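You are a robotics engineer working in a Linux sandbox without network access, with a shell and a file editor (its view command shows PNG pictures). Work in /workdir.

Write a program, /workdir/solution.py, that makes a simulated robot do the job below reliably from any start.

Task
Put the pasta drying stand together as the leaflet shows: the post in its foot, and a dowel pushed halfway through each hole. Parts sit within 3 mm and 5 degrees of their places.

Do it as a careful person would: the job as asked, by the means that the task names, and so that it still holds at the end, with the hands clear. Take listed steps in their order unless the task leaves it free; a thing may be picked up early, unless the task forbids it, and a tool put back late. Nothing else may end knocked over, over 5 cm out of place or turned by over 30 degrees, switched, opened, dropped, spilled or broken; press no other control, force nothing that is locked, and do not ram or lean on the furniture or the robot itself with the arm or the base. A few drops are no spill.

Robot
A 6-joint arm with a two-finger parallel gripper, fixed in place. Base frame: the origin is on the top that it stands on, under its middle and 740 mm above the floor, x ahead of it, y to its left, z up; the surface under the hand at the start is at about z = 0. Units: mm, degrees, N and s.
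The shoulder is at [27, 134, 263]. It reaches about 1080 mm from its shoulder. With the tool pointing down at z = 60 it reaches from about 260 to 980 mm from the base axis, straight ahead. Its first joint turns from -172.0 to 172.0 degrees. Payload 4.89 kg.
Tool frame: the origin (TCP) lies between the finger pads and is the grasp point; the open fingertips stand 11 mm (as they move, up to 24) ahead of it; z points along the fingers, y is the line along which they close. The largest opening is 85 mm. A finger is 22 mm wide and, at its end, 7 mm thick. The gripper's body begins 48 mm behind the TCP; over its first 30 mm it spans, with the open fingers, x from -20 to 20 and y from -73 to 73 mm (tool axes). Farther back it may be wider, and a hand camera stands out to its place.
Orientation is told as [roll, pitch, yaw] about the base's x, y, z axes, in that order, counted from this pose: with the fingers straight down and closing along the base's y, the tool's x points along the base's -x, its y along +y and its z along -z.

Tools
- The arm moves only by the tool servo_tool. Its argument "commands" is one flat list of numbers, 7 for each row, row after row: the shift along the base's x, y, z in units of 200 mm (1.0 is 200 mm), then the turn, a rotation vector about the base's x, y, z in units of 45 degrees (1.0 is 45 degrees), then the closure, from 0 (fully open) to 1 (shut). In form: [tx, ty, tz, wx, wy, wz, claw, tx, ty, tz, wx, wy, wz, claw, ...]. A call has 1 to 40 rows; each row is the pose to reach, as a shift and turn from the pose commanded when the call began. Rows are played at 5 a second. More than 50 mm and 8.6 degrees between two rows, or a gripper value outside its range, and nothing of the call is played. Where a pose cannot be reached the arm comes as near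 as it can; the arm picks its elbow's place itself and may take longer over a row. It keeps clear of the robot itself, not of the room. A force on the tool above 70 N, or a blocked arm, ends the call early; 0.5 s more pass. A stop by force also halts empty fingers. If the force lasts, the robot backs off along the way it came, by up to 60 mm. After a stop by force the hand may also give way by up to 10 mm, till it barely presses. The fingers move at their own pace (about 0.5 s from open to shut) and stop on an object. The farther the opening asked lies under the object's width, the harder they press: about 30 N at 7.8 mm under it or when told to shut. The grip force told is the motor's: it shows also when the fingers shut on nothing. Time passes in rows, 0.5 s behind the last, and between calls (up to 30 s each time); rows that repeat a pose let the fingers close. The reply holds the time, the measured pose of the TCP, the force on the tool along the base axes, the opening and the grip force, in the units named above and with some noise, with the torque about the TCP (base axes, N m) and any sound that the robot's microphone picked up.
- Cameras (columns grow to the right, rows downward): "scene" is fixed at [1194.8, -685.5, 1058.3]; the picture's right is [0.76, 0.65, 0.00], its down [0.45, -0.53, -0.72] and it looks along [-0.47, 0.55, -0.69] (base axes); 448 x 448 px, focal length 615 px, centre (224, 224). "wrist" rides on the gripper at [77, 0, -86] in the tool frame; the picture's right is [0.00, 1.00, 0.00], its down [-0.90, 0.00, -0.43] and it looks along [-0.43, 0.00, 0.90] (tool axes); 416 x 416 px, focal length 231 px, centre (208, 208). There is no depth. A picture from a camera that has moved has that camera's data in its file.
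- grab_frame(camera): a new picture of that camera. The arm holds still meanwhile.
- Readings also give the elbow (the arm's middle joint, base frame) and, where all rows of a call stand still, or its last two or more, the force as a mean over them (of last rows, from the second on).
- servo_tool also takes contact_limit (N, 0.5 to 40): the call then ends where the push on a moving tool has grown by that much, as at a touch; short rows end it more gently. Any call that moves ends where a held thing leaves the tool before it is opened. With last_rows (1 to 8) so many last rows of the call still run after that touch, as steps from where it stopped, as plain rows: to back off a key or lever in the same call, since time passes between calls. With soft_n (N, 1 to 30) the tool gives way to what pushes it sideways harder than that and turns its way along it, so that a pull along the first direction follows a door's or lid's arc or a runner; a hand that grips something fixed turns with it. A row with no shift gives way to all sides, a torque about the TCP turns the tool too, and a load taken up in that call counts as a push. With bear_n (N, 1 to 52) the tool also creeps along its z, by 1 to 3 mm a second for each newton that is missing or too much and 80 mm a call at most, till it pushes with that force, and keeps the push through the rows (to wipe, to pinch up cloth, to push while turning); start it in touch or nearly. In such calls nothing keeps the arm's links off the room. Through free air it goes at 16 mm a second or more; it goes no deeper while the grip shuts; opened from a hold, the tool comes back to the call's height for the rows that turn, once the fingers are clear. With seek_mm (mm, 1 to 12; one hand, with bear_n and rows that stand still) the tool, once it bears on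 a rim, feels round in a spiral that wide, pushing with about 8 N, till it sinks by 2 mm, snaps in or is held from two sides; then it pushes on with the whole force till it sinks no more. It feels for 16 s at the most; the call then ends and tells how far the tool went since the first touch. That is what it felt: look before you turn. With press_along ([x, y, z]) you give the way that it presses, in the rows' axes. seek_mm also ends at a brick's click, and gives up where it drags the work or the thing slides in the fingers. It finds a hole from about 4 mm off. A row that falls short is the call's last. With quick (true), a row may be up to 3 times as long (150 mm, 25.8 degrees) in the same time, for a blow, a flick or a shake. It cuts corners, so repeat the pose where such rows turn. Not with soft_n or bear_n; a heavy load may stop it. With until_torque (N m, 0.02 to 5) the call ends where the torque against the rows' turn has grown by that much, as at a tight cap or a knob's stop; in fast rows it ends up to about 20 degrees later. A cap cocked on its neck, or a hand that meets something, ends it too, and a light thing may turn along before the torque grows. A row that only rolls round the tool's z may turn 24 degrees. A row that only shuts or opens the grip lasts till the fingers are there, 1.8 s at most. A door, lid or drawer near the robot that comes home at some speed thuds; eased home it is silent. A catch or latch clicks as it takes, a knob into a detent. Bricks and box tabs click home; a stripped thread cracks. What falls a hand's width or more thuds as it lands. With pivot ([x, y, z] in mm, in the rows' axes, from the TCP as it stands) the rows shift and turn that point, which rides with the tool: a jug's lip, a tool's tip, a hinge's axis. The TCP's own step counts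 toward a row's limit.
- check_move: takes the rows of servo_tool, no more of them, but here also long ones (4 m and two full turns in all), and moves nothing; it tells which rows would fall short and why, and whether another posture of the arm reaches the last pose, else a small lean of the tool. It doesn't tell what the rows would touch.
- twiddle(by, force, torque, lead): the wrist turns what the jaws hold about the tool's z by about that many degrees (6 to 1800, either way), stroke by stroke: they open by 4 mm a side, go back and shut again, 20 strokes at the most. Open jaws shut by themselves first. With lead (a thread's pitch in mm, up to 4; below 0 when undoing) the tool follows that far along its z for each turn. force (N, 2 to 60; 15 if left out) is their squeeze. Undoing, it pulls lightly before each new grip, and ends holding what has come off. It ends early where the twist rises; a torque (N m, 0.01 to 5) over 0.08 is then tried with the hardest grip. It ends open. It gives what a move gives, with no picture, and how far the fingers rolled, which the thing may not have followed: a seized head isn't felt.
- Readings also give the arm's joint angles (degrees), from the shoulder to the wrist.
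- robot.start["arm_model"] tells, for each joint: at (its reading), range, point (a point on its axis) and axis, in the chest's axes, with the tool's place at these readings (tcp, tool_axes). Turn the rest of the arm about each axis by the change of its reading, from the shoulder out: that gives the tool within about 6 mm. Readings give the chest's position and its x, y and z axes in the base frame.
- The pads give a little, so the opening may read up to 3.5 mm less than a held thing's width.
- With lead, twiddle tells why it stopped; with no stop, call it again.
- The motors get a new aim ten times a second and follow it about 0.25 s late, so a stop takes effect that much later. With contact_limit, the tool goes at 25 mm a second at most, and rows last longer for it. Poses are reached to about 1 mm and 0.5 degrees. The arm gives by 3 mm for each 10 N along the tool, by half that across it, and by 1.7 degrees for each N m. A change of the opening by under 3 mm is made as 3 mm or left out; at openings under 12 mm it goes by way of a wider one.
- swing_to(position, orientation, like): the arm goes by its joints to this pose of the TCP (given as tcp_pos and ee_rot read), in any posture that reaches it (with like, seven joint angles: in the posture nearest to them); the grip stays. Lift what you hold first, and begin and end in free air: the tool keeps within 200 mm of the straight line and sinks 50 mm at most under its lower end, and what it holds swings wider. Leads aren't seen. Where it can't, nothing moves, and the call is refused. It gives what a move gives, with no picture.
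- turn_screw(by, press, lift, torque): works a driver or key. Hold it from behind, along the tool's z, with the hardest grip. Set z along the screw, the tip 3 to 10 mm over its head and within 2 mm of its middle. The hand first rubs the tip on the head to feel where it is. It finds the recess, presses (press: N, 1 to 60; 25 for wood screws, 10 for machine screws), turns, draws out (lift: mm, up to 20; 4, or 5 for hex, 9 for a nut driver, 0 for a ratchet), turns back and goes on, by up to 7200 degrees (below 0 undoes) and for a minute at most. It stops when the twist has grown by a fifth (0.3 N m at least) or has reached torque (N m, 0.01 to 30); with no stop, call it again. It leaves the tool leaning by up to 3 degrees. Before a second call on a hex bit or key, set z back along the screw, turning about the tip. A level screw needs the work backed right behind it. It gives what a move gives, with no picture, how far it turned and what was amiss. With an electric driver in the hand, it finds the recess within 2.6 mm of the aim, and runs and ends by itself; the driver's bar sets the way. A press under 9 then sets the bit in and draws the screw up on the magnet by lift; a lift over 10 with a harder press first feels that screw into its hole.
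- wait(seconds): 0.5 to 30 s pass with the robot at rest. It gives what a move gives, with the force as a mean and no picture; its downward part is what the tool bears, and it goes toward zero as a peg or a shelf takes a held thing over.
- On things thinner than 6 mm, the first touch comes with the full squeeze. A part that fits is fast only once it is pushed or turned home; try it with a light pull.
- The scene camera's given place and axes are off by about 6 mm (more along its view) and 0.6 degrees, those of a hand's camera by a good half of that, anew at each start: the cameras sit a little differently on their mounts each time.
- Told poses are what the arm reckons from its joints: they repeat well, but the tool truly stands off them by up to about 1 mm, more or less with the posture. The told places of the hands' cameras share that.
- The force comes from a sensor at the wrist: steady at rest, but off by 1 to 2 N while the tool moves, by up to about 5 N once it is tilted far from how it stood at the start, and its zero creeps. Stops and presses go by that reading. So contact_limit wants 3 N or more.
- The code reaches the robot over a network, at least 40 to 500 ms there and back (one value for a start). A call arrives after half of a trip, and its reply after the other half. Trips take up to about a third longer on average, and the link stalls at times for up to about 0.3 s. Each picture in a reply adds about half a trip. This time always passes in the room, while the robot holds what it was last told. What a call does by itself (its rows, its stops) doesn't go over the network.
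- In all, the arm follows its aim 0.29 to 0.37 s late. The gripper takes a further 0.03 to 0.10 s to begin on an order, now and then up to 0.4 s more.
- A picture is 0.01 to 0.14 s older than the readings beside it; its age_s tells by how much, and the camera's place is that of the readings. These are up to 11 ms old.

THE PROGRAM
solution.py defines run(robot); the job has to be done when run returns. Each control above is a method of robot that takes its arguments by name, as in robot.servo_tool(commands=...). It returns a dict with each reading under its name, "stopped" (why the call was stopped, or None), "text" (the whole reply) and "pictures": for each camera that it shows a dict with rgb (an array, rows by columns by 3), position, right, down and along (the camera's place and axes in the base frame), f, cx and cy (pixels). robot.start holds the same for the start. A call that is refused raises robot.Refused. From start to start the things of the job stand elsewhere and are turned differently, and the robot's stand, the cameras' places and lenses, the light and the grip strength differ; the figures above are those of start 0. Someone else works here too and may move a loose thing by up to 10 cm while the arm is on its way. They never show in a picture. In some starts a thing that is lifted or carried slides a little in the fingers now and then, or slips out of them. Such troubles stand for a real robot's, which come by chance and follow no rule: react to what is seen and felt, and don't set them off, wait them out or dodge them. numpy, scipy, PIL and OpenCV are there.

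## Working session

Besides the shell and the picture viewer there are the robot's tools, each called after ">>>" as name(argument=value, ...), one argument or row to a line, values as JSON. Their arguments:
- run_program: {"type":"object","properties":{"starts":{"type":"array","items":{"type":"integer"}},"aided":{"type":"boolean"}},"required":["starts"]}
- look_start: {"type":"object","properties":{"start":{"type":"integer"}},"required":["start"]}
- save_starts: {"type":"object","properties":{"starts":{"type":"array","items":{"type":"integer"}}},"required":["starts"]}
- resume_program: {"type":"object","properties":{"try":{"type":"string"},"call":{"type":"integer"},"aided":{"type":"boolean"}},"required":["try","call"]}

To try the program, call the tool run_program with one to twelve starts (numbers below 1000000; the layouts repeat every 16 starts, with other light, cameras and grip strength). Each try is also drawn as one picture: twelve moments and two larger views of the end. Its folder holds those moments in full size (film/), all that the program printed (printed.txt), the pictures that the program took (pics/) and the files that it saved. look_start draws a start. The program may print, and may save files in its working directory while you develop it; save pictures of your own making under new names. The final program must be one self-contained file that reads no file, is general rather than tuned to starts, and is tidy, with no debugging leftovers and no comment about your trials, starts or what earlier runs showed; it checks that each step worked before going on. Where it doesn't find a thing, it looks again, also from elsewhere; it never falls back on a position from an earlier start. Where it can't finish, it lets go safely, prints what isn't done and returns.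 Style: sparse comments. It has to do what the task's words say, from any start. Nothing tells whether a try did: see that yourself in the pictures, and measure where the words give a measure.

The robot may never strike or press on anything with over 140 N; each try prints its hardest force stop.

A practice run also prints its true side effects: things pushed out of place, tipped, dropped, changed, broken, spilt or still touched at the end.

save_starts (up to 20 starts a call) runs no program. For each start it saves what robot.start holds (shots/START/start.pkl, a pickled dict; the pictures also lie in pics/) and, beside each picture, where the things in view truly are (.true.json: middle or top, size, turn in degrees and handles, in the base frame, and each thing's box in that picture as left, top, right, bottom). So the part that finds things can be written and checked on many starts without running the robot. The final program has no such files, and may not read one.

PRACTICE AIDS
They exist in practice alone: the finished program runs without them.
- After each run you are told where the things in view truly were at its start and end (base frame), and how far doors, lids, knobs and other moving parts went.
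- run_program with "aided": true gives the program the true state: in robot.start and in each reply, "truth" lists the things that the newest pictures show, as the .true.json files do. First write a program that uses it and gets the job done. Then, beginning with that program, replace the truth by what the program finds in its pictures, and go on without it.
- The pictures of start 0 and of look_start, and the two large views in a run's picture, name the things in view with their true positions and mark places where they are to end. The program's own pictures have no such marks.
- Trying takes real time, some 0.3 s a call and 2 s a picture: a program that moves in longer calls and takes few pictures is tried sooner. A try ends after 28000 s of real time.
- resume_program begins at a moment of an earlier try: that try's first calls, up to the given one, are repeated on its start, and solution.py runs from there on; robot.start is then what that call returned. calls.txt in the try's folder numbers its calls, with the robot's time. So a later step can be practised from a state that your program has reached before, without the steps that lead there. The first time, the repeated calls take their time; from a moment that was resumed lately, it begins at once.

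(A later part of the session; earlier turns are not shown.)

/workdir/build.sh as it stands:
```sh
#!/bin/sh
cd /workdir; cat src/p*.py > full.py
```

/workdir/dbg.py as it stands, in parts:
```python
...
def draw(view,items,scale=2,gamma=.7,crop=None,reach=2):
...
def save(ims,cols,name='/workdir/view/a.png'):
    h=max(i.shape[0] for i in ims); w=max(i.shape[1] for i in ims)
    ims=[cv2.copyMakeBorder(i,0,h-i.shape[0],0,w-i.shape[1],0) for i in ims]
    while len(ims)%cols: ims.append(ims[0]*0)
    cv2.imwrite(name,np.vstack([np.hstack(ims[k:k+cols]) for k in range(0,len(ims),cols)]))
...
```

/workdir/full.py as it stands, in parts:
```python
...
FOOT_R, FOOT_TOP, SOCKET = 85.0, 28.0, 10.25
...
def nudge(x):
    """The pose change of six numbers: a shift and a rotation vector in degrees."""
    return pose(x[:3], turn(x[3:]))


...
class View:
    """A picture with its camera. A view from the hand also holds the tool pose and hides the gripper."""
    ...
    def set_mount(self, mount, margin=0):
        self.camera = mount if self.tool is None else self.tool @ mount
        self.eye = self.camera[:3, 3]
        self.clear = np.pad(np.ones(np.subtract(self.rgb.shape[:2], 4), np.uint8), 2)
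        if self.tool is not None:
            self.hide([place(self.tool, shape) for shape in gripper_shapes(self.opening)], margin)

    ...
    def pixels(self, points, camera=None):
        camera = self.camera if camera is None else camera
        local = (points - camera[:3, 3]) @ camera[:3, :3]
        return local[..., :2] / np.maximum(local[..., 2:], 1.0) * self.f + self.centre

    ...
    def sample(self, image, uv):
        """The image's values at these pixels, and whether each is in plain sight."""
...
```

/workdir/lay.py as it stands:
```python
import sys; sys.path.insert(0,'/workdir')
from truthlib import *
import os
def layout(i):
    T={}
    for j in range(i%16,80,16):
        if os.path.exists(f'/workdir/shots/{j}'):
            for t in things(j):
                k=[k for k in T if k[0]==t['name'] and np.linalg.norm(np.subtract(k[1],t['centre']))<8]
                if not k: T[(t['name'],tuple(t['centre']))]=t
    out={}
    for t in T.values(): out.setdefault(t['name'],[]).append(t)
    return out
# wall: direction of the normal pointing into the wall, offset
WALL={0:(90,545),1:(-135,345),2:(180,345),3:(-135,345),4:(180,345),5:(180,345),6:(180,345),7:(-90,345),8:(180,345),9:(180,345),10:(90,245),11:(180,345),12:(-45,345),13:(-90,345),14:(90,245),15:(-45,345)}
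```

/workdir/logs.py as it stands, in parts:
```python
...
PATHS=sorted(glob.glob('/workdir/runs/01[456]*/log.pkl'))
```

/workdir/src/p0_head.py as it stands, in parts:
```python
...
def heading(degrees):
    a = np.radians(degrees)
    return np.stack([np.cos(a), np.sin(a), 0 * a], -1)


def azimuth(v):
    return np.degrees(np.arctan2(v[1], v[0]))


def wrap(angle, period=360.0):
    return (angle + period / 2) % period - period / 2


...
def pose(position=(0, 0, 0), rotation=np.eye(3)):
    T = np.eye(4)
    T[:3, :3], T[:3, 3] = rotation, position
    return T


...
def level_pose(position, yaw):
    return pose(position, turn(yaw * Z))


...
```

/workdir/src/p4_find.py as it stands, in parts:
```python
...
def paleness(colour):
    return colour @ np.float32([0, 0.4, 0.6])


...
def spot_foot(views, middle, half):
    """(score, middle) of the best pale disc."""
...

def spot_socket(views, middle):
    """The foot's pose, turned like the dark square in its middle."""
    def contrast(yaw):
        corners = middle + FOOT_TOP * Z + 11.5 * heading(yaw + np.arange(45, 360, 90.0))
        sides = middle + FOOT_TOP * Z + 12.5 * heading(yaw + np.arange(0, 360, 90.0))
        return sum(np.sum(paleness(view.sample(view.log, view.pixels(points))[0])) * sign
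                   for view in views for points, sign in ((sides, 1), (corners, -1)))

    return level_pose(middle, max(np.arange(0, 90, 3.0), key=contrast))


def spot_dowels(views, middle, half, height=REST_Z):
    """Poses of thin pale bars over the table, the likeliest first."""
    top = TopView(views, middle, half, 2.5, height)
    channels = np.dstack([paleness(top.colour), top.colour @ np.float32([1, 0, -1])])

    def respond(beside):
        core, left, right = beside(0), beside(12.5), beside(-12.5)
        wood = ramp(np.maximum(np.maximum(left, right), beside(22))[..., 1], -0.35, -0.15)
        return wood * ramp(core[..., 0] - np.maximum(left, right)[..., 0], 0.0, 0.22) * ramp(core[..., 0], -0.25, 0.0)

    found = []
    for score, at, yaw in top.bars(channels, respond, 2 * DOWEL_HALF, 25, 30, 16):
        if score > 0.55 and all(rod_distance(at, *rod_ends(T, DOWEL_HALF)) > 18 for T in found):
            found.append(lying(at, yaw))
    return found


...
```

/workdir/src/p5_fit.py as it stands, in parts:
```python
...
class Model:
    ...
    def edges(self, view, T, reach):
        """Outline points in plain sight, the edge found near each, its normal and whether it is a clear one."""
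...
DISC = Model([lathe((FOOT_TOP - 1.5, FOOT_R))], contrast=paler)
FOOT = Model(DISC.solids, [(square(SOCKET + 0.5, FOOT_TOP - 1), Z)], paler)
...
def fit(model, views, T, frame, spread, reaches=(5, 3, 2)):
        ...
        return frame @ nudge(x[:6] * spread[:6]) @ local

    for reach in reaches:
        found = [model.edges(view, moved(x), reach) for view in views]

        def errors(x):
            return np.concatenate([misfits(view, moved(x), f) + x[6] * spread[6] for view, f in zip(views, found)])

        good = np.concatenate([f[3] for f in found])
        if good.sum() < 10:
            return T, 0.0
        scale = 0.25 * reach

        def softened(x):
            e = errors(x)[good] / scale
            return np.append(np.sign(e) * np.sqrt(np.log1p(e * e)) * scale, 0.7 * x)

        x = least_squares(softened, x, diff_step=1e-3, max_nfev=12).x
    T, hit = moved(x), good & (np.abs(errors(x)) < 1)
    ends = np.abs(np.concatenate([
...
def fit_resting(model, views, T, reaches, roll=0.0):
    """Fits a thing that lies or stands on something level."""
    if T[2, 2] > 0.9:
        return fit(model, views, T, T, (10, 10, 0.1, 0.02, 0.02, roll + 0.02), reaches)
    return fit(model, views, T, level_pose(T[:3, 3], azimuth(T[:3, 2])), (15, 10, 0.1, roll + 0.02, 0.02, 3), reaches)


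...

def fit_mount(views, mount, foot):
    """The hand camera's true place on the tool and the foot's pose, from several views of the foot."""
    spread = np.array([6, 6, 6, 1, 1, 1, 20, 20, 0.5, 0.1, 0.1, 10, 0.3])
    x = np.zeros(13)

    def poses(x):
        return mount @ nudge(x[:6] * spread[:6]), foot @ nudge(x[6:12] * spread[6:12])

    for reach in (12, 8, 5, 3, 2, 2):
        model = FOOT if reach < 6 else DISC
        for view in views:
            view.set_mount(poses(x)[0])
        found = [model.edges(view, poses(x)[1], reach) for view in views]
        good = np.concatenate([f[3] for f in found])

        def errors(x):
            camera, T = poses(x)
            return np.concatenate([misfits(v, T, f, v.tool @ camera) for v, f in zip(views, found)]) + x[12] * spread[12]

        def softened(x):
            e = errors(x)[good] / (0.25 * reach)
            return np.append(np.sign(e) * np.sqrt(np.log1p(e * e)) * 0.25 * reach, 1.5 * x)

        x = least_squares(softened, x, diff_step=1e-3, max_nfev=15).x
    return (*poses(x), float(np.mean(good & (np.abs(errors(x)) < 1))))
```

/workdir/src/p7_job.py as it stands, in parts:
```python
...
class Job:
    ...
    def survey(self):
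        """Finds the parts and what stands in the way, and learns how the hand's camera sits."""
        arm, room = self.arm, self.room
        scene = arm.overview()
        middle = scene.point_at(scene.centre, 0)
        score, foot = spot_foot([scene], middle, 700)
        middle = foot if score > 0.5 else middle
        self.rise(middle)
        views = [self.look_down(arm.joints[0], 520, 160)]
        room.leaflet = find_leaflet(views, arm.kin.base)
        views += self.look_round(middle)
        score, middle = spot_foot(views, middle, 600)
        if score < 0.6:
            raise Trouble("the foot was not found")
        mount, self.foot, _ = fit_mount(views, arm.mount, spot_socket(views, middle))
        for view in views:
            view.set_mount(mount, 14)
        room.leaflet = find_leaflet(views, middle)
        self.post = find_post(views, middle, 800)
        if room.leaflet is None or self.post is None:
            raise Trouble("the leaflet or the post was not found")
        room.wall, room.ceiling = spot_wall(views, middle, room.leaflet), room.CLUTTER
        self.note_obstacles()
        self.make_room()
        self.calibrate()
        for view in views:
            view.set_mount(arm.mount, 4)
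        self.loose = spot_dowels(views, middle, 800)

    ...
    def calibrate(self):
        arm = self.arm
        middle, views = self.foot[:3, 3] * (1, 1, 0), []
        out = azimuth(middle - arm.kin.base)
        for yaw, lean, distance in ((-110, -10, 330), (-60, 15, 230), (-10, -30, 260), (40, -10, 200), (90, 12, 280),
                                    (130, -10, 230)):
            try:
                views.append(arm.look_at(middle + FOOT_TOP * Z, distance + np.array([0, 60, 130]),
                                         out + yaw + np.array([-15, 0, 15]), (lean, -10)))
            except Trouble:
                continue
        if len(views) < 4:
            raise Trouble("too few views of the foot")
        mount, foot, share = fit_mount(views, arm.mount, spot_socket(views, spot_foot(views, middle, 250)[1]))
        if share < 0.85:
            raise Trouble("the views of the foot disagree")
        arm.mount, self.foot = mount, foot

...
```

```bash
cd /workdir; cat dbg.py; cat logs.py; ls runs; cat runs/020_start48/out.txt | head -120; ls runs/020_start48 runs/020_start48/pics | head -80
```

```text
from full import *
import pickle
np.set_printoptions(precision=2,suppress=True,linewidth=220)
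def draw(view,items,scale=2,gamma=.7,crop=None,reach=2):
    im=cv2.resize((255*(view.rgb[...,::-1]/255)**gamma).astype(np.uint8),None,fx=scale,fy=scale,interpolation=cv2.INTER_CUBIC)
    cs,_=cv2.findContours(cv2.resize(view.clear,None,fx=scale,fy=scale,interpolation=cv2.INTER_NEAREST),cv2.RETR_LIST,cv2.CHAIN_APPROX_SIMPLE); cv2.drawContours(im,cs,-1,(255,255,0),1)
    for m,T in items:
        P,uv,n,g=m.edges(view,T,reach); q=view.pixels(place(T,P))
        for a,b,ok in zip(q,uv,g):
            a=tuple(np.round((a+.5)*scale-.5).astype(int)); b=tuple(np.round((b+.5)*scale-.5).astype(int))
            cv2.line(im,a,b,(0,0,255) if ok else (0,0,0),1); cv2.circle(im,a,1,(0,255,0) if ok else (255,0,0),-1)
    if crop: im=im[int(crop[1]*scale):int(crop[3]*scale),int(crop[0]*scale):int(crop[2]*scale)]
    return im
def save(ims,cols,name='/workdir/view/a.png'):
    h=max(i.shape[0] for i in ims); w=max(i.shape[1] for i in ims)
    ims=[cv2.copyMakeBorder(i,0,h-i.shape[0],0,w-i.shape[1],0) for i in ims]
    while len(ims)%cols: ims.append(ims[0]*0)
    cv2.imwrite(name,np.vstack([np.hstack(ims[k:k+cols]) for k in range(0,len(ims),cols)]))
def logview(l,mount): return View(l[2],mount,tool_pose(l[1]),l[1]['grip_width'])
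def show(T): return np.r_[T[:3,3],azimuth(T[:3,0]),azimuth(T[:3,2]),np.degrees(np.arccos(T[2,2]))]
from dbg import *
import glob
from lay import layout, WALL
def load(p):
    d=pickle.load(open(p,'rb')); st=d['start']
    d['mount']=inverse(tool_pose(st))@camera_pose(st['pictures']['wrist'])
    d['views']={}
    for l in d['log']: d['views'].setdefault(l[0],[]).append(logview(l,d['mount']))
    d['sv']=View(d['scene'],camera_pose(d['scene']))
    T={}
    for t in st['truth']+[t for l in d['log'] for t in l[3]]:
        if not any(o['name']==t['name'] and np.linalg.norm(np.subtract(o['centre'],t['centre']))<8 for o in T.get(t['name'],[])): T.setdefault(t['name'],[]).append(t)
    d['T']=T
    return d
PATHS=sorted(glob.glob('/workdir/runs/01[456]*/log.pkl'))
002_start1
003_start0
004_start0
005_start1
006_start1
007_start1
008_start1
009_start1
010_start1
012_start14
013_start36
013_start37
014_start36
014_start37
015_start38
015_start39
015_start40
015_start41
015_start42
015_start43
015_start44
016_start45
016_start46
016_start47
016_start48
016_start49
016_start50
016_start51
017_start50
018_start50
019_start50
020_start48
> survey [] #0 0s
  > rise [] #1 0s
  find_leaflet [5] [242.3 246.3   0. ]ERR [6.  4.8 0.3] yaw -2
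  > look_round [] #5 9s
  find_leaflet [5, 8, 10, 12, 14] [237.  239.4   0. ]ERR [ 0.4 -1.9  0.2] yaw
  find_post [5, 8, 10, 12, 14] [651.3 -53.5  17. ]ERR [3.3 0.5 0. ] yaw 45
  > make_room [] #14 27s
  > calibrate [] #14 27s
    = {}
> seat_post [] #26 46s
  > take_post [] #26 46s
    > locate_post [] #26 46s
      find_post [29] [648.9 -54.6  17.1]ERR [ 0.9 -0.6  0.1] yaw
    > plan_post_grasp [] #29 51s
      = [ 0.8  8.6 46. ] z [-0.1 -0.8 -0.6] x [ 0.1  0.6 -0.8] [-0.4  0.4 -0.8]
    fit POST [33] share 0.81 moved [ 0.1 -1.3  0. ] [-1.2 -0.   0.1] ERR [ 0.2 -1.6  0.1] yaw 45.5/-44.5 true 46.0 tilt 90.0 true 90
    fit POST [29, 33] share 0.77 moved [0.2 0.2 0.1] [ 0.1  0.  -0.4] ERR [ 0.3 -1.5  0.3] yaw 45.5/-44.5 true 46.0 tilt 90.1 true 90
    > take [34.0] #33 58s
      #34 [ 695.9 -100.8   54.3] F [ 1.1 -0.9  0.1] w 46.0
      #35 [681.7 -87.6  25.8] F [ 1.3 -1.2  0.1] w 46.0
      #36 [681.7 -87.9  26.1] F [ 1.4 -1.1  1.4] w 33.6
      #37 [681.2 -87.6  85.8] F [ 1.2 -1.1 -1.2] w 33.6
  > look_at_held_post [] #39 70s
    fit POST [39] share 0.48 moved [-1.  -1.  -0.5] [-0.6  0.  -0.3] ERR [ 1.4 -1.6 -1. ] yaw 75.9/-15.0 true 76.0 tilt 79.4 true 80
  > locate_foot [] #39 70s
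    fit FOOT [39] share 0.84 moved [ 0.6 -0.5 -0. ] [ 0.  0. -0.] ERR [ 0.6 -0.1 -0.5] yaw 15.8/65.1 true 179.0 tilt 0.0 true 0
  > look_at_held_post [] #41 80s
    fit POST [41] share 0.60 moved [0.2 2.  0.4] [-0.6  0.  -0.9] ERR [ 0.8 -0.6  2.2] yaw -165.2/-69.1 true -165.0 tilt 0.8 true 0
  > lower_post [] #41 80s
    #42 [587.8 189.5 225.6] F [ 1.8 -0.8 -1.9] w 33.6
    #43 [587.8 189.6 221.6] F [ 1.7 -0.9 -1.1] w 33.6
    #44 STOP stopped in row 4: the force on the tool changed by as much as was asked; the commanded pose now lies on the row's line, as far along as the tool got ['tcp_pos: [588.6, 189.5, 218.9]', 'ft_force: [1.4, -0.7, 0.0]', 'grip_width: 33.6', 'joint angles: [-13.8, 22.1, 0.0, 106.5, 98.0, 43.3, -129.2]', "stopped in row 4: the force on the tool changed by as much as was asked; the commanded pose now lies on the row's line, as far along as the tool got"]
    = False
  > look_at_held_post [] #47 90s
    fit POST [47] share 0.54 moved [0.  0.6 0.2] [ 0.1 -0.1  0. ] ERR [ 0.7 -1.1  2.5] yaw -164.5/94.7 true -164.0 tilt 0.2 true 1
  > lower_post [] #47 90s
    #48 [587.4 190.8 225.1] F [ 1.6 -0.7 -1.1] w 33.6
    #49 [586.4 190.1 221.6] F [ 1.3 -0.9 -1.3] w 33.6
    #50 STOP stopped in row 4: the force on the tool changed by as much as was asked; the commanded pose now lies on the row's line, as far along as the tool got ['tcp_pos: [586.8, 190.1, 218.5]', 'ft_force: [1.9, -0.8, 0.8]', 'grip_width: 33.6', 'joint angles: [-13.8, 22.0, 0.0, 106.7, 97.8, 43.2, -129.2]', "stopped in row 4: the force on the tool changed by as much as was asked; the commanded pose now lies on the row's line, as far along as the tool got"]
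    = False
  > look_at_held_post [] #54 111s
    fit POST [54] share 0.59 moved [-0.1 -0.1 -0.7] [ 0.8 -0.   0.3] ERR [ 0.  -1.4  1.6] yaw 45.9/-44.8 true 46.0 tilt 79.9 true 80
  > locate_foot [] #54 111s
    fit FOOT [54] share 0.82 moved [ 0.5 -0.8 -0. ] [ 0.  0. -0.] ERR [ 0.5 -0.4 -0.5] yaw 15.8/64.3 true 179.0 tilt 0.0 true 0
  > look_at_held_post [] #57 124s
    fit POST [57] share 0.54 moved [0.2 0.7 1. ] [-0.9 -0.  -0.4] ERR [ 1.  -2.   2.5] yaw -164.6/-73.5 true -164.0 tilt 1.0 true 0
  > lower_post [] #57 124s
    #58 [586.9 190.9 225.4] F [ 2.1 -0.8 -1.7] w 33.6
    #59 [586.9 191.2 221.2] F [ 1.5 -1.5 -1.3] w 33.6
    #60 STOP stopped in row 4: the force on the tool changed by as much as was asked; the commanded pose now lies on the row's line, as far along as the tool got ['tcp_pos: [587.7, 190.7, 218.5]', 'ft_force: [1.2, -1.1, 1.1]', 'grip_width: 33.6', 'joint angles: [-13.7, 22.0, 0.0, 106.6, 98.0, 43.3, -129.1]', "stopped in row 4: the force on the tool changed by as much as was asked; the commanded pose now lies on the row's line, as far along as the tool got"]
    = False
  > look_at_held_post [] #63 133s
    fit POST [63] share 0.58 moved [ 0.1 -0.  -0.1] [ 0.2  0.  -0.3] ERR [ 1.3 -1.2  3. ] yaw -164.4/-162.8 true -164.0 tilt 0.3 true 1
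  > lower_post [] #63 133s
    #64 [586.8 190.5 225.3] F [ 2.1 -0.9 -0.9] w 33.6
    #65 [587.  190.7 221.1] F [ 1.1 -1.1 -1.5] w 33.6
    #66 STOP stopped in row 4: the force on the tool changed by as much as was asked; the commanded pose now lies on the row's line, as far along as the tool got ['tcp_pos: [587.3, 190.7, 218.7]', 'ft_force: [1.9, -0.6, 0.3]', 'grip_width: 33.6', 'joint angles: [-13.6, 22.2, 0.0, 106.2, 97.4, 43.5, -129.5]', "stopped in row 4: the force on the tool changed by as much as was asked; the commanded pose now lies on the row's line, as far along as the tool got"]
    = False
  > look_at_held_post [] #70 153s
    fit POST [70] share 0.57 moved [-0.2 -0.7 -1. ] [ 0.8 -0.   0.7] ERR [ 0.1 -1.6  2.1] yaw 45.6/-45.1 true 46.0 tilt 79.7 true 80
  > locate_foot [] #70 153s
    fit FOOT [70] share 0.82 moved [ 0.7 -0.8 -0. ] [ 0.  0. -0.] ERR [ 0.7 -0.4 -0.5] yaw 15.8/64.1 true 179.0 tilt 0.0 true 0
  > look_at_held_post [] #73 167s
    fit POST [73] share 0.65 moved [ 0.1 -0.1  0.7] [-0.9  0.  -0.1] ERR [ 1.2 -1.1  2.3] yaw -164.6/-72.4 true -164.0 tilt 0.9 true 0
  > lower_post [] #73 167s
    #74 [587.4 189.6 225.9] F [ 1.5 -1.  -1.4] w 33.6
    #75 [587.4 189.7 221.6] F [ 1.8 -1.  -1.6] w 33.6
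    #76 STOP stopped in row 4: the force on the tool changed by as much as was asked; the commanded pose now lies on the row's line, as far along as the tool got ['tcp_pos: [587.7, 189.8, 218.6]', 'ft_force: [1.4, -1.0, 0.3]', 'grip_width: 33.6', 'joint angles: [-13.9, 22.0, 0.0, 106.7, 98.0, 43.1, -129.1]', "stopped in row 4: the force on the tool changed by as much as was asked; the commanded pose now lies on the row's line, as far along as the tool got"]
    = False
  > look_at_held_post [] #79 176s
    fit POST [79] share 0.46 moved [0.1 0.6 0.3] [ 0.  -0.  -0.4] ERR [ 0.9 -1.   2.3] yaw -164.5/-111.2 true -164.0 tilt 0.2 true 1
  > lower_post [] #79 176s
    #80 [586.9 190.4 224.9] F [ 1.4 -1.  -1.4] w 33.6
    #81 [587.  190.6 221.3] F [ 1.7 -0.8 -0.9] w 33.6
    #82 STOP stopped in row 4: the force on the tool changed by as much as was asked; the commanded pose now lies on the row's line, as far along as the tool got ['tcp_pos: [587.5, 190.8, 218.6]', 'ft_force: [1.3, -0.5, 0.9]', 'grip_width: 33.6', 'joint angles: [-13.7, 22.2, 0.0, 106.4, 97.6, 43.3, -129.2]', "stopped in row 4: the force on the tool changed by as much as was asked; the commanded pose now lies on the row's line, as far along as the tool got"]
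    = False
  !! the tenon did not go into the socket
> let_go [] #83 184s
  > release [46] #86 201s
> seat_post [] #88 204s
  > take_post [] #88 204s
    > locate_post [] #88 204s
      find_post [91] [647.8 -55.3  17. ]ERR [ 0.8 -0.3  0. ] yaw
    > plan_post_grasp [] #91 207s
      = [-0.3 12.1 28.5] z [ 0.  -0.8 -0.6] x [-0.   0.6 -0.8] [-0.3  0.5 -0.8]
    fit POST [94] share 0.60 moved [ 0.3 -0.6  0. ] [-1.   0.   0.1] ERR [ 0.6 -1.   0. ] yaw 45.5/-44.5 true 46.0 tilt 90.0 true 90
    fit POST [91, 94] share 0.68 moved [0.1 0.1 0.1] [ 0.4  0.  -0. ] ERR [ 0.7 -0.9  0.2] yaw 45.5/-44.5 true 46.0 tilt 90.4 true 90
    > take [34.0] #94 210s
      #95 [679.9 -93.1  57.5] F [ 1.8 -0.8  0. ] w 46.0
      #96 [666.8 -77.2  28.5] F [ 1.5 -0.5  0.3] w 46.0
      #97 [667.1 -77.1  28.7] F [ 1.6 -1.   0.7] w 34.0
      #98 [667.6 -77.   89.2] F [ 0.9 -0.7 -1.5] w 34.0
  > look_at_held_post [] #100 223s
    fit POST [100] share 0.55 moved [-0.5  1.1 -0.2] [-0.5 -0.  -1.7] ERR [ 0.5 -1.4  1.2] yaw 29.4/-60.1 true 30.0 tilt 79.7 true 80
  > locate_foot [] #100 223s
    fit FOOT [100] share 0.85 moved [-1.1  0.5 -0. ] [ 0.  0. -0.] ERR [-1.4  0.4 -0.5] yaw 15.8/63.9 true 179.0 tilt 0.0 true 0
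  > look_at_held_post [] #103 237s
    fit POST [103] share 0.49 moved [0.2 2.2 0.5] [-0.5 -0.1 -2. ] ERR [ 1.4 -2.3  2.1] yaw -166.5/-57.7 true -165.0 tilt 0.8 true 0
  > lower_post [] #103 237s
    #104 [589.  188.1 207.2] F [ 1.4 -1.  -1.3] w 34.0
    #105 [589.4 188.9 203.5] F [ 1.5 -0.9 -1.1] w 34.0
    #106 STOP stopped in row 4: the force on the tool changed by as much as was asked; the commanded pose now lies on the row's line, as far along as the tool got ['tcp_pos: [589.3, 188.9, 201.1]', 'ft_force: [1.1, -1.1, 0.8]', 'grip_width: 34.0', 'joint angles: [-12.3, 27.1, 0.0, 100.1, 90.0, 47.6, -138.6]', "stopped in row 4: the force on the tool changed by as much as was asked; the commanded pose now lies on the row's line, as far along as the tool got"]
    = False
  > look_at_held_post [] #109 248s
    fit POST [109] share 0.75 moved [-0.1  0.7  0.2] [-0.2 -0.   0.5] ERR [ 1.6 -2.6  2.7] yaw -163.7/-82.5 true -163.0 tilt 0.2 true 1
  > lower_post [] #109 248s
    #110 [588.7 189.1 207.4] F [ 2.1 -0.9 -1.3] w 34.0
    #111 [588.7 189.4 203.4] F [ 1.7 -0.9 -1.4] w 34.0
    #112 STOP stopped in row 4: the force on the tool changed by as much as was asked; the commanded pose now lies on the row's line, as far along as the tool got ['tcp_pos: [589.1, 189.4, 200.7]', 'ft_force: [1.6, -1.0, 0.9]', 'grip_width: 34.0', 'joint angles: [-12.3, 26.6, 0.0, 101.0, 91.6, 47.5, -137.0]', "stopped in row 4: the force on the tool changed by as much as was asked; the commanded pose now lies on the row's line, as far along as the tool got"]
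    = False
  > look_at_held_post [] #116 270s
    fit POST [116] share 0.61 moved [ 0.1 -1.9 -0.8] [0.4 0.  0.6] ERR [-0.4 -1.7  2.4] yaw 29.3/-59.9 true 30.0 tilt 78.9 true 79
  > locate_foot [] #116 270s
    fit FOOT [116] share 0.86 moved [-1.4  0.5 -0. ] [ 0.  0. -0.] ERR [-1.7  0.3 -0.5] yaw 15.8/62.7 true 179.0 tilt 0.0 true 0
  > look_at_held_post [] #119 283s
    fit POST [119] share 0.81 moved [-0.1  1.9  0.8] [-0.3 -0.  -0.4] ERR [ 1.8 -3.2  2.1] yaw -164.6/-26.4 true -164.0 tilt 0.5 true 1
  > lower_post [] #119 284s
    #120 [586.7 189.8 207.8] F [ 1.9 -1.  -1.4] w 34.0
    #121 [587.3 188.8 203.4] F [ 1.3 -0.9 -0.6] w 34.0
    #122 STOP stopped in row 3: the force on the tool changed by as much as was asked; the commanded pose now lies on the row's line, as far along as the tool got ['tcp_pos: [587.5, 188.9, 201.2]', 'ft_force: [2.1, -1.1, 1.1]', 'grip_width: 34.0', 'joint angles: [-12.4, 26.5, 0.0, 101.2, 91.1, 47.3, -137.4]', "stopped in row 3: the force on the tool changed by as much as was asked; the commanded pose now lies on the row's line, as far along as the tool got"]
runs/020_start48:
calls.txt
film
film.png
log.pkl
out.txt
pics
printed.txt
solution.py

runs/020_start48/pics:
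000_scene.json
000_scene.png
000_wrist.json
000_wrist.png
001_scene.json
001_scene.png
006_wrist.json
006_wrist.png
010_wrist.json
010_wrist.png
013_wrist.json
013_wrist.png
015_wrist.json
015_wrist.png
018_wrist.json
018_wrist.png
021_wrist.json
021_wrist.png
023_wrist.json
023_wrist.png
026_wrist.json
026_wrist.png
028_wrist.json
028_wrist.png
031_wrist.json
031_wrist.png
033_wrist.json
033_wrist.png
037_wrist.json
037_wrist.png
042_wrist.json
042_wrist.png
050_wrist.json
050_wrist.png
053_wrist.json
053_wrist.png
060_wrist.json
060_wrist.png
069_wrist.json
069_wrist.png
073_wrist.json
073_wrist.png
080_wrist.json
080_wrist.png
089_wrist.json
089_wrist.png
093_wrist.json
093_wrist.png
100_wrist.json
100_wrist.png
114_wrist.json
114_wrist.png
117_wrist.json
117_wrist.png
124_wrist.json
124_wrist.png
128_wrist.json
128_wrist.png
134_wrist.json
134_wrist.png
143_wrist.json
143_wrist.png
146_wrist.json
146_wrist.png
153_wrist.json
153_wrist.png
161_wrist.json
161_wrist.png
164_wrist.json
```

View /workdir/start0/pics/000_scene.png

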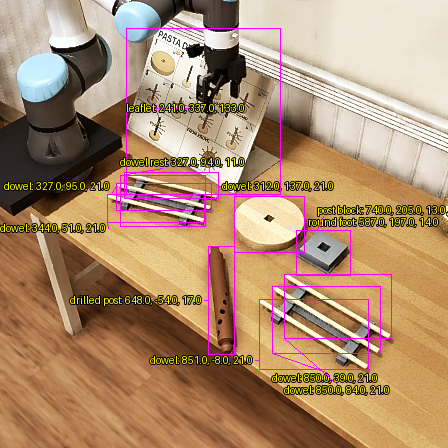

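```bash
cd /workdir; cat > ov.py <<'EOF'
import sys
from dbg import *
import full as F
def load(run):
    d=pickle.load(open(run+'/log.pkl','rb'))
    V={}
    for n,p,m,t,o in d['log']:
        V[n]=(p,m,t,o)
    return d,V
def view(V,n,mount=None):
    p,m,t,o=V[n]; v=View(p,m if mount is None else mount,t,o); v.truth=p.get('truth'); return v
if __name__=='__main__':
    d,V=load(sys.argv[1]); ims=[]
    for a in sys.argv[2:]:
        n=int(a); v=view(V,n)
        items={}
        for f in d['fits']:
            if n in f[1] and not any(x.startswith('find_') for x in f[8]): items[f[0]]=(getattr(F,f[0]),f[6])
        ims.append(draw(v,list(items.values())))
    save(ims,min(2,len(ims)))
EOF
python ov.py runs/020_start48 39 41 103 119
```

```text
(no output)
```

View /workdir/view/a.png

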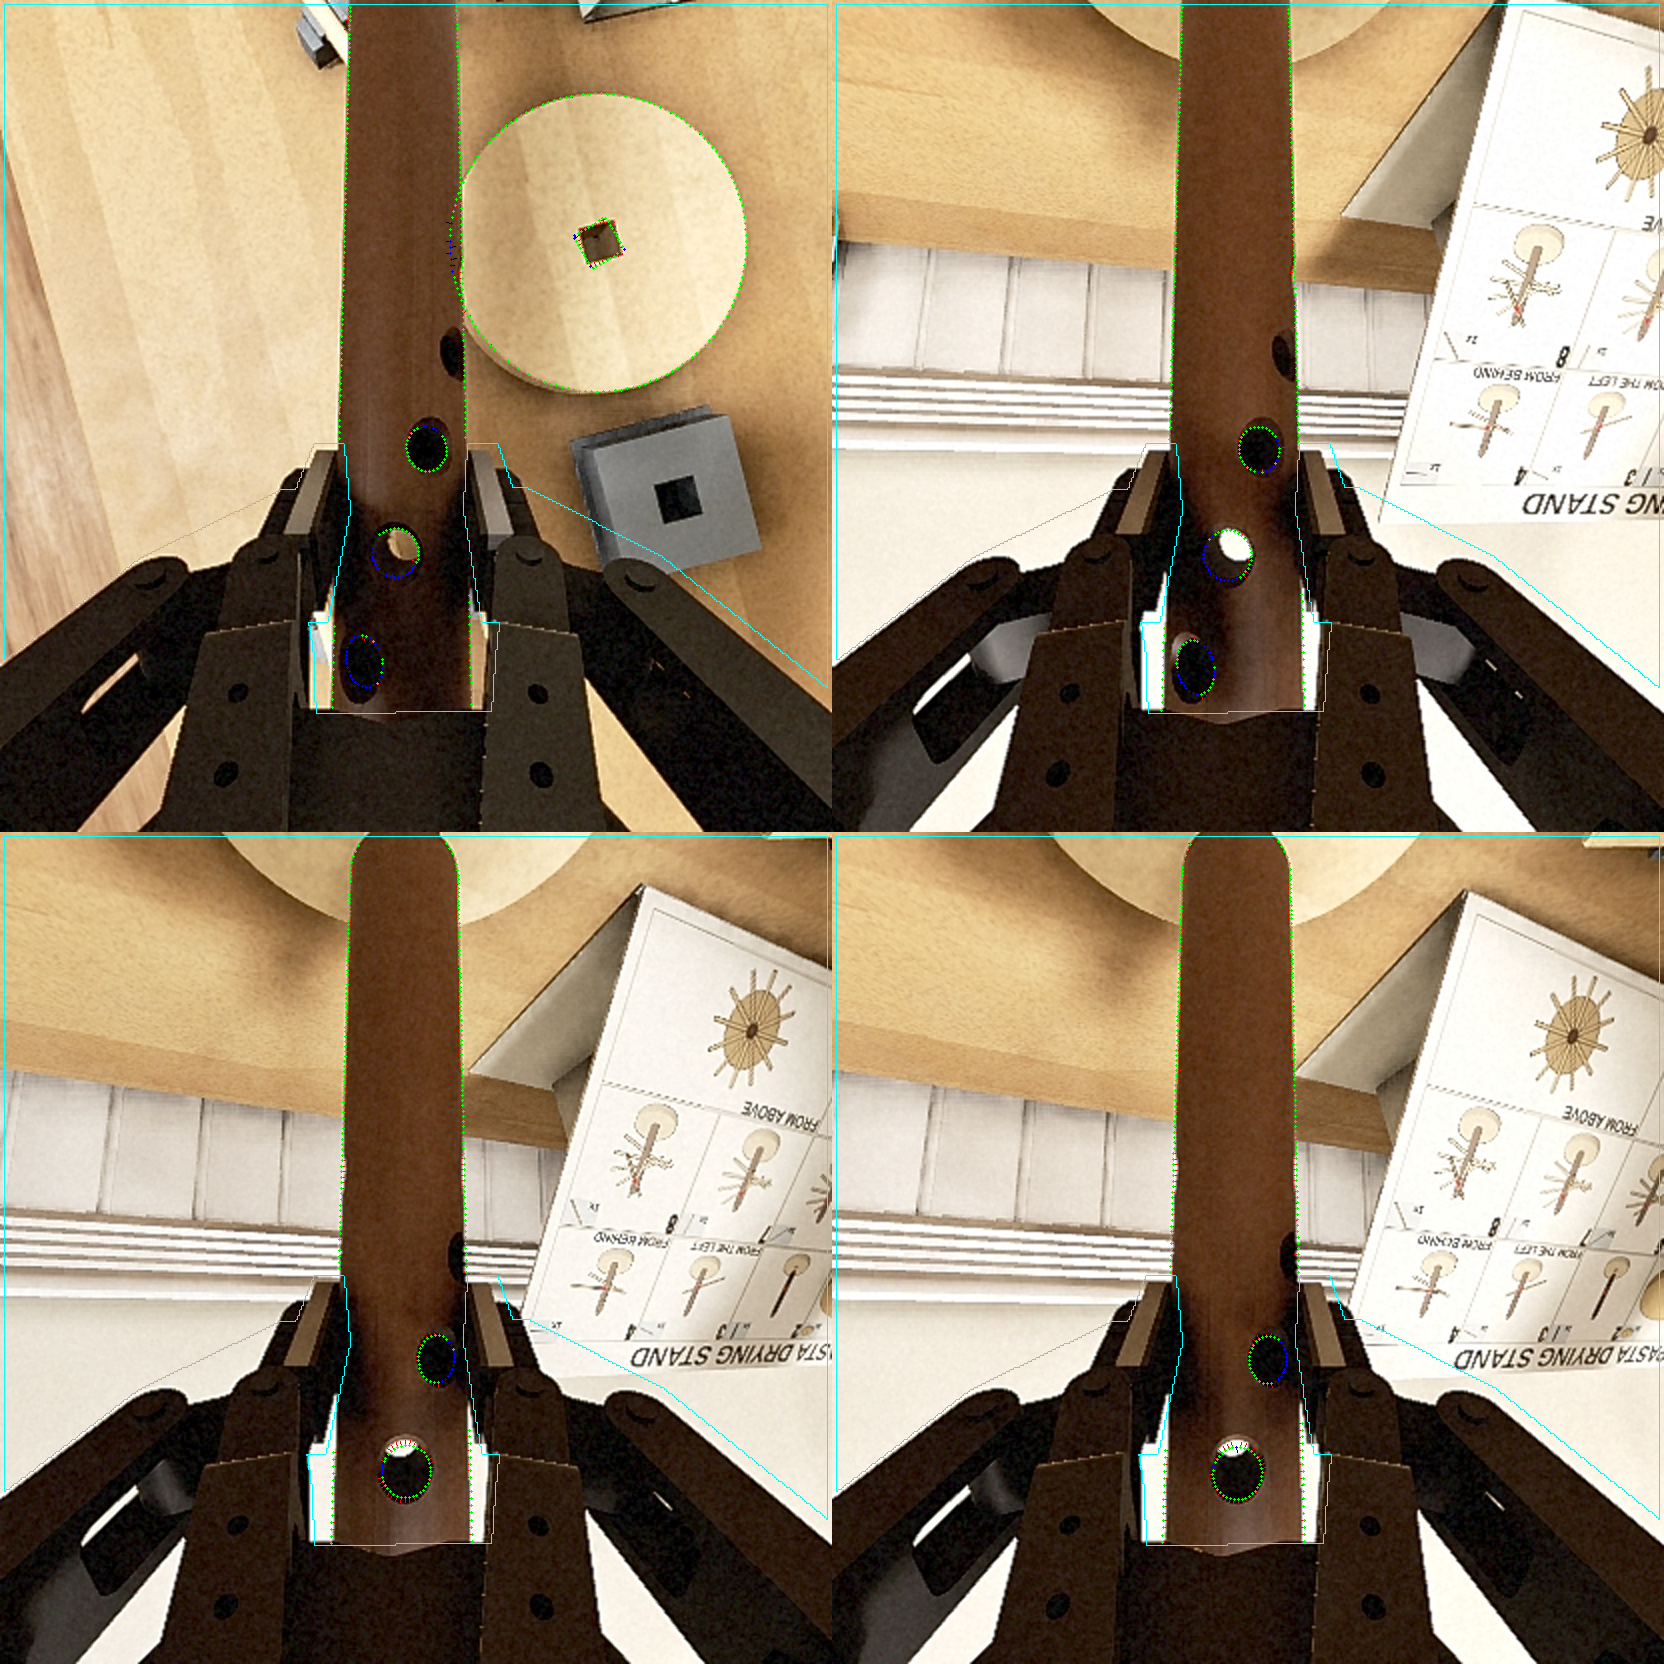

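```bash
cd /workdir; cat t_sv.py; cat t_cl.py; cat collect.py | head -80; cat lay.py | head -40
```

```text
from logs import *
import time
for p in PATHS:
    d=load(p); V=d['views']['survey']; t=time.time(); T=d['T']
    m,m2,F=pickle.load(open(p.replace('log.pkl','cal.pkl'),'rb')); c=F[:3,3]*(1,1,0)
    for v in V: v.set_mount(m,14)
    print('== L',d['layout'],'socket',wrap(azimuth(spot_socket(V,c)[:3,0])-T['round foot'][0]['yaw'],90).round())
    lt=T['leaflet'][0]; LT=level_pose([*lt['centre'][:2],0],lt['yaw'])@pose((0,-96,0))
    R=[fit(LEAFLET,V,L,L,(40,15,.1,.1,.1,4),(14,7,4,2)) for L in spot_leaflet(V,c,750)]
    print('  leaflet',[(round(s,2),int(np.linalg.norm((L-LT)[:3,3]))) for L,s in R],round(time.time()-t,1))
    L=max(R,key=lambda r:r[1])[0]; W=spot_wall(V,c,L); a,o=WALL[d['layout']]
    print('  wall',wrap(azimuth(W[:3,1])-a).round(1),(W[:3,3]@heading(a)-o).round(),round(time.time()-t,1))
    P=np.array(T['drilled post'][0]['centre']); R=[]
    for Q in spot_post(V,c,750):
        fr=level_pose(Q[:3,3],azimuth(Q[:3,2])); R.append(fit(POST,V,Q,fr,(15,10,1,.5,.5,3),(6,3,2)))
    print('  post',[(round(s,2),int(np.linalg.norm(Q[:3,3]-P)),round(spot_holes(V,Q)[0],1)) for Q,s in R],round(time.time()-t,1))
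    D=np.array([x['centre'] for x in T['dowel']])
    print('  dowels',[(round(s,2),int(np.linalg.norm(D-Q[:3,3],axis=1).min())) for s,Q in spot_dowels(V,c,750)][:9],round(time.time()-t,1),flush=True)
from logs import *
import time
ims=[]
for p in PATHS:
    d=load(p); V=d['views']['survey']; t=time.time(); T=d['T']
    m,m2,F=pickle.load(open(p.replace('log.pkl','cal.pkl'),'rb')); c=F[:3,3]*(1,1,0)
    for vs in d['views'].values():
        for v in vs: v.set_mount(m2,3)
    for v in V: v.set_mount(m,14)
    P=np.array(T['drilled post'][0]['centre']); PV=d['views']['post']; print('L',d['layout'])
    for vs,mid,half in ((V,c,750),(PV,P*(1,1,0)+[20,-20,0],300),(PV[:1],P*(1,1,0)+[20,-20,0],300)):
        t=time.time(); Q=find_post(vs,mid,half)
        if Q is None: print('   none'); continue
        print('  ',Q[:3,3]-P,round(fit_resting(POST,vs,Q,(2,),5)[1],2),show(Q)[4:],Q[:3,0],round(spot_holes(vs,Q)[0],1),round(time.time()-t,1))
        if vs is PV: ims.append(draw(PV[0],[(POST,Q)],1.0))
save(ims,4)
import sys; sys.path.insert(0,'/workdir')
from full import *
import feas, pickle
from lay import *
def run(robot):
    arm=Arm(robot); G=robot.grab_frame; last={}
    def grab(camera):
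        last['g']=G(camera=camera); return last['g']
    robot.grab_frame=grab; log=[]; f=open('out.txt','w')
    p=robot.start['pictures']['scene']; v=View(p,camera_pose(p)); _,c=spot_foot(v,v.point_at(v.centre,0),700)
    names={t['name']:t for t in robot.start['truth']}
    i=min(range(16),key=lambda i:min(np.linalg.norm(np.subtract(t['centre'],names['round foot']['centre'])) for t in layout(i)['round foot']))
    L,r=feas.room(i); room=arm.room; room.leaflet,room.wall=r.leaflet,r.wall
    def rec(tag,v):
        print(tag,v is not None,arm.joints,arm.tool[:3,3],file=f,flush=True)
        if v is not None: log.append((tag,arm.reply,last['g']['pictures']['wrist'],last['g'].get('truth')))
    arm.slide(shifted(arm.goal,(400-arm.goal[2,3])*Z),step=40)
    room.ceiling=300
    sc=robot.grab_frame(camera='scene')['pictures']['scene']
    W=room.wall[:3,:3]
    for x,y in ((250,120),(250,-120),(-250,-120),(-250,120)):
        rec('survey',arm.look_at(c+W@[x,y,0],(600,530,470)))
    rec('leaflet',arm.look_at(place(room.leaflet,[0,0,40]),(520,450),leans=(0,15,-15),yaws=azimuth(room.leaflet[:3,1])+np.array([-30,-15,0,15,30,165,180,195])))
    room.ceiling=36; P=np.array(L['drilled post'][0]['centre'])
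    if P[2]>100: room.rods=[(P*(1,1,0),P*(1,1,2),20)]
    y0=azimuth(c-arm.kin.base)
    for dy,lean,d in ((-110,-10,300),(-60,15,230),(-10,-30,260),(40,-10,200),(90,12,280),(130,-10,230)):
        rec('cal',arm.look_at(c+28*Z,(d,d+60,d+130),leans=(lean,-10),yaws=y0+dy+np.array([-15,0,15])))
    for k in range(2):
        if P[2]>100: rec('post',arm.look_at(P+20*Z,(290,350),leans=(25,15,35),yaws=y0+(-45,45)[k]+np.array([-15,0,15,180])))
        else: rec('post',arm.look_at(P,(230,290),leans=((0,-20)[k],-10),yaws=L['drilled post'][0]['yaw']+np.array([-10,0,10,170,180,190])))
    D=np.array([d['centre'] for d in L['dowel']]); D=D[np.argsort(np.linalg.norm(D,axis=1))]
    for d in (D[1],D[-2]): rec('rest',arm.look_at(d,(340,400)))
    pickle.dump(dict(layout=i,start=robot.start,scene=sc,log=log),open('log.pkl','wb'))
import sys; sys.path.insert(0,'/workdir')
from truthlib import *
import os
def layout(i):
    T={}
    for j in range(i%16,80,16):
        if os.path.exists(f'/workdir/shots/{j}'):
            for t in things(j):
                k=[k for k in T if k[0]==t['name'] and np.linalg.norm(np.subtract(k[1],t['centre']))<8]
                if not k: T[(t['name'],tuple(t['centre']))]=t
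    out={}
    for t in T.values(): out.setdefault(t['name'],[]).append(t)
    return out
# wall: direction of the normal pointing into the wall, offset
WALL={0:(90,545),1:(-135,345),2:(180,345),3:(-135,345),4:(180,345),5:(180,345),6:(180,345),7:(-90,345),8:(180,345),9:(180,345),10:(90,245),11:(180,345),12:(-45,345),13:(-90,345),14:(90,245),15:(-45,345)}
```

```bash
cd /workdir; python - <<'EOF'
import re
p='src/p4_find.py'; s=open(p).read()
a=s.index('def spot_socket'); b=s.index('def spot_dowels')
s=s[:a]+'''def spot_socket(views, middle):
    """The foot's pose, turned like the dark square in its middle."""
    angles = np.arange(0, 360, 5.0)
    rings = middle + FOOT_TOP * Z + np.multiply.outer([10.5, 11.5, 12.5, 13.5], heading(angles))
    pale = sum(paleness(view.sample(view.log, view.pixels(rings))[0]).sum(0) for view in views)
    return level_pose(middle, np.degrees(np.angle(pale @ np.exp(4j * np.radians(angles)))) / 4)


'''+s[b:]
open(p,'w').write(s)
p='src/p5_fit.py'; s=open(p).read()
a=s.index('def fit_mount')
s=s[:a]+'''def fit_mount(views, mount, middle):
    """The hand camera's true place on the tool and the foot's pose, from several views of the foot."""
    spread = np.array([6, 6, 6, 1, 1, 1, 20, 20, 0.5, 0.1, 0.1, 10, 0.3])
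    x, foot = np.zeros(13), pose(middle)

    def poses(x):
        return mount @ nudge(x[:6] * spread[:6]), foot @ nudge(x[6:12] * spread[6:12])

    for reach in (12, 8, 5, 3, 2, 2):
        model = FOOT if reach < 5 else DISC
        for view in views:
            view.set_mount(poses(x)[0])
        if reach == 3:
            foot = spot_socket(views, poses(x)[1][:3, 3] * (1, 1, 0))
            x[6:12] = 0
        found = [model.edges(view, poses(x)[1], reach) for view in views]
'''+s[s.index('        good = np.concatenate([f[3] for f in found])\n\n        def errors(x):\n            camera'):]
open(p,'w').write(s)
p='src/p7_job.py'; s=open(p).read()
s=s.replace("fit_mount(views, arm.mount, spot_socket(views, middle))","fit_mount(views, arm.mount, middle)")
s=s.replace("fit_mount(views, arm.mount, spot_socket(views, spot_foot(views, middle, 250)[1]))","fit_mount(views, arm.mount, spot_foot(views, middle, 250)[1])")
open(p,'w').write(s)
EOF
./build.sh; cat > t_so.py <<'EOF'
from logs import *
for p in PATHS:
    d=load(p); V=d['views']['cal']; t=d['T']['round foot'][0]; c=np.array(t['centre'])*(1,1,0)
    m,F,s=fit_mount(V,d['mount'],spot_foot(V,c,250)[1])
    e=lambda F: round(wrap(azimuth(F[:3,0])-t['yaw'],90),1)
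    print(d['layout'],round(s,2),F[:3,3]-c,e(F),'spot',e(spot_socket(V,F[:3,3]*(1,1,0))),[e(spot_socket([v],F[:3,3]*(1,1,0))) for v in V],[e(fit_resting(FOOT,[v],F,(3,2),5)[0]) for v in V])
EOF
python t_so.py | sed 's/np.float64//g'
```

```text
4 0.99 [-0.08  0.92 -0.31] 1.0 spot 0.7 [(0.4), (0.8), (1.4), (-0.0), (1.2), (0.7)] [(1.2), (1.2), (0.7), (0.9), (1.6), (1.2)]
5 0.99 [ 0.62  0.54 -0.57] 0.1 spot 0.1 [(0.6), (0.3), (0.3), (-1.4), (-0.1), (1.1)] [(-1.0), (0.3), (0.5), (-0.1), (-0.0), (-0.3)]
6 0.98 [-0.37  0.19 -0.72] 0.4 spot 0.1 [(1.0), (-0.2), (-0.3), (-0.9), (0.4), (0.7)] [(-0.0), (0.3), (0.3), (0.0), (1.1), (0.6)]
7 0.98 [ 0.91  0.46 -0.5 ] 0.5 spot 0.4 [(0.5), (0.0), (1.1), (0.1), (0.2), (0.6)] [(0.4), (0.3), (0.3), (0.6), (0.2), (0.5)]
8 0.96 [ 0.52  0.24 -0.48] -0.8 spot -1.2 [(-2.3), (-1.3), (-2.3), (-0.5), (0.0)] [(-0.7), (-1.0), (-0.6), (-0.5), (-0.8)]
9 0.95 [ 0.2   0.32 -0.94] 0.2 spot 0.1 [(0.2), (-0.5), (-0.2), (0.0), (0.2), (0.7)] [(1.2), (0.6), (-0.1), (-0.0), (0.7), (0.0)]
10 0.98 [-0.23 -0.08 -0.78] -0.5 spot -0.4 [(-0.9), (-0.4), (-0.7), (0.6), (-0.9), (0.1)] [(-0.5), (-0.5), (0.1), (-0.2), (-0.3), (-1.0)]
11 0.99 [-0.06  0.61 -0.54] 0.3 spot -0.1 [(-0.4), (0.9), (-1.4), (-0.3), (0.4)] [(0.5), (0.4), (0.1), (0.4), (0.5)]
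12 0.98 [ 0.21  0.68 -1.07] 0.1 spot 0.1 [(0.1), (0.4), (0.1), (-0.3), (0.1), (0.1)] [(-0.4), (0.7), (0.5), (-0.1), (0.4), (0.2)]
13 0.99 [-0.13 -0.02 -0.69] 0.5 spot 0.4 [(0.9), (0.8), (0.5), (-0.0), (0.5), (0.1)] [(0.0), (0.9), (0.7), (0.3), (1.0), (0.3)]
14 0.97 [ 0.14 -0.25  0.  ] -0.1 spot 0.1 [(-0.1), (-0.4), (0.2), (0.8), (0.5), (-0.5)] [(0.2), (0.1), (0.3), (-0.1), (-0.3), (-0.1)]
15 0.99 [ 0.18 -0.12 -0.76] -0.0 spot -0.0 [(-0.6), (0.7), (0.4), (-0.3), (-0.1), (-0.0)] [(0.5), (0.4), (0.0), (0.0), (-0.6), (0.1)]
0 0.99 [-0.09  0.45 -0.72] 0.0 spot -0.2 [(-0.9), (0.2), (1.1), (-0.1), (-0.4), (-1.2)] [(-0.2), (-0.3), (0.4), (-0.1), (0.1), (-0.1)]
1 0.97 [-0.68  1.63 -0.7 ] -0.6 spot -0.5 [(-0.7), (-0.4), (-0.0), (-1.7), (-0.7), (0.4)] [(-0.5), (-0.7), (-0.5), (-0.5), (-0.7), (-0.2)]
3 0.98 [ 0.72  0.32 -0.45] -0.8 spot -1.1 [(-0.3), (-0.6), (-2.2), (-2.5), (-1.2), (0.2)] [(-0.1), (-0.8), (-0.7), (-0.7), (-1.2), (-1.0)]
```

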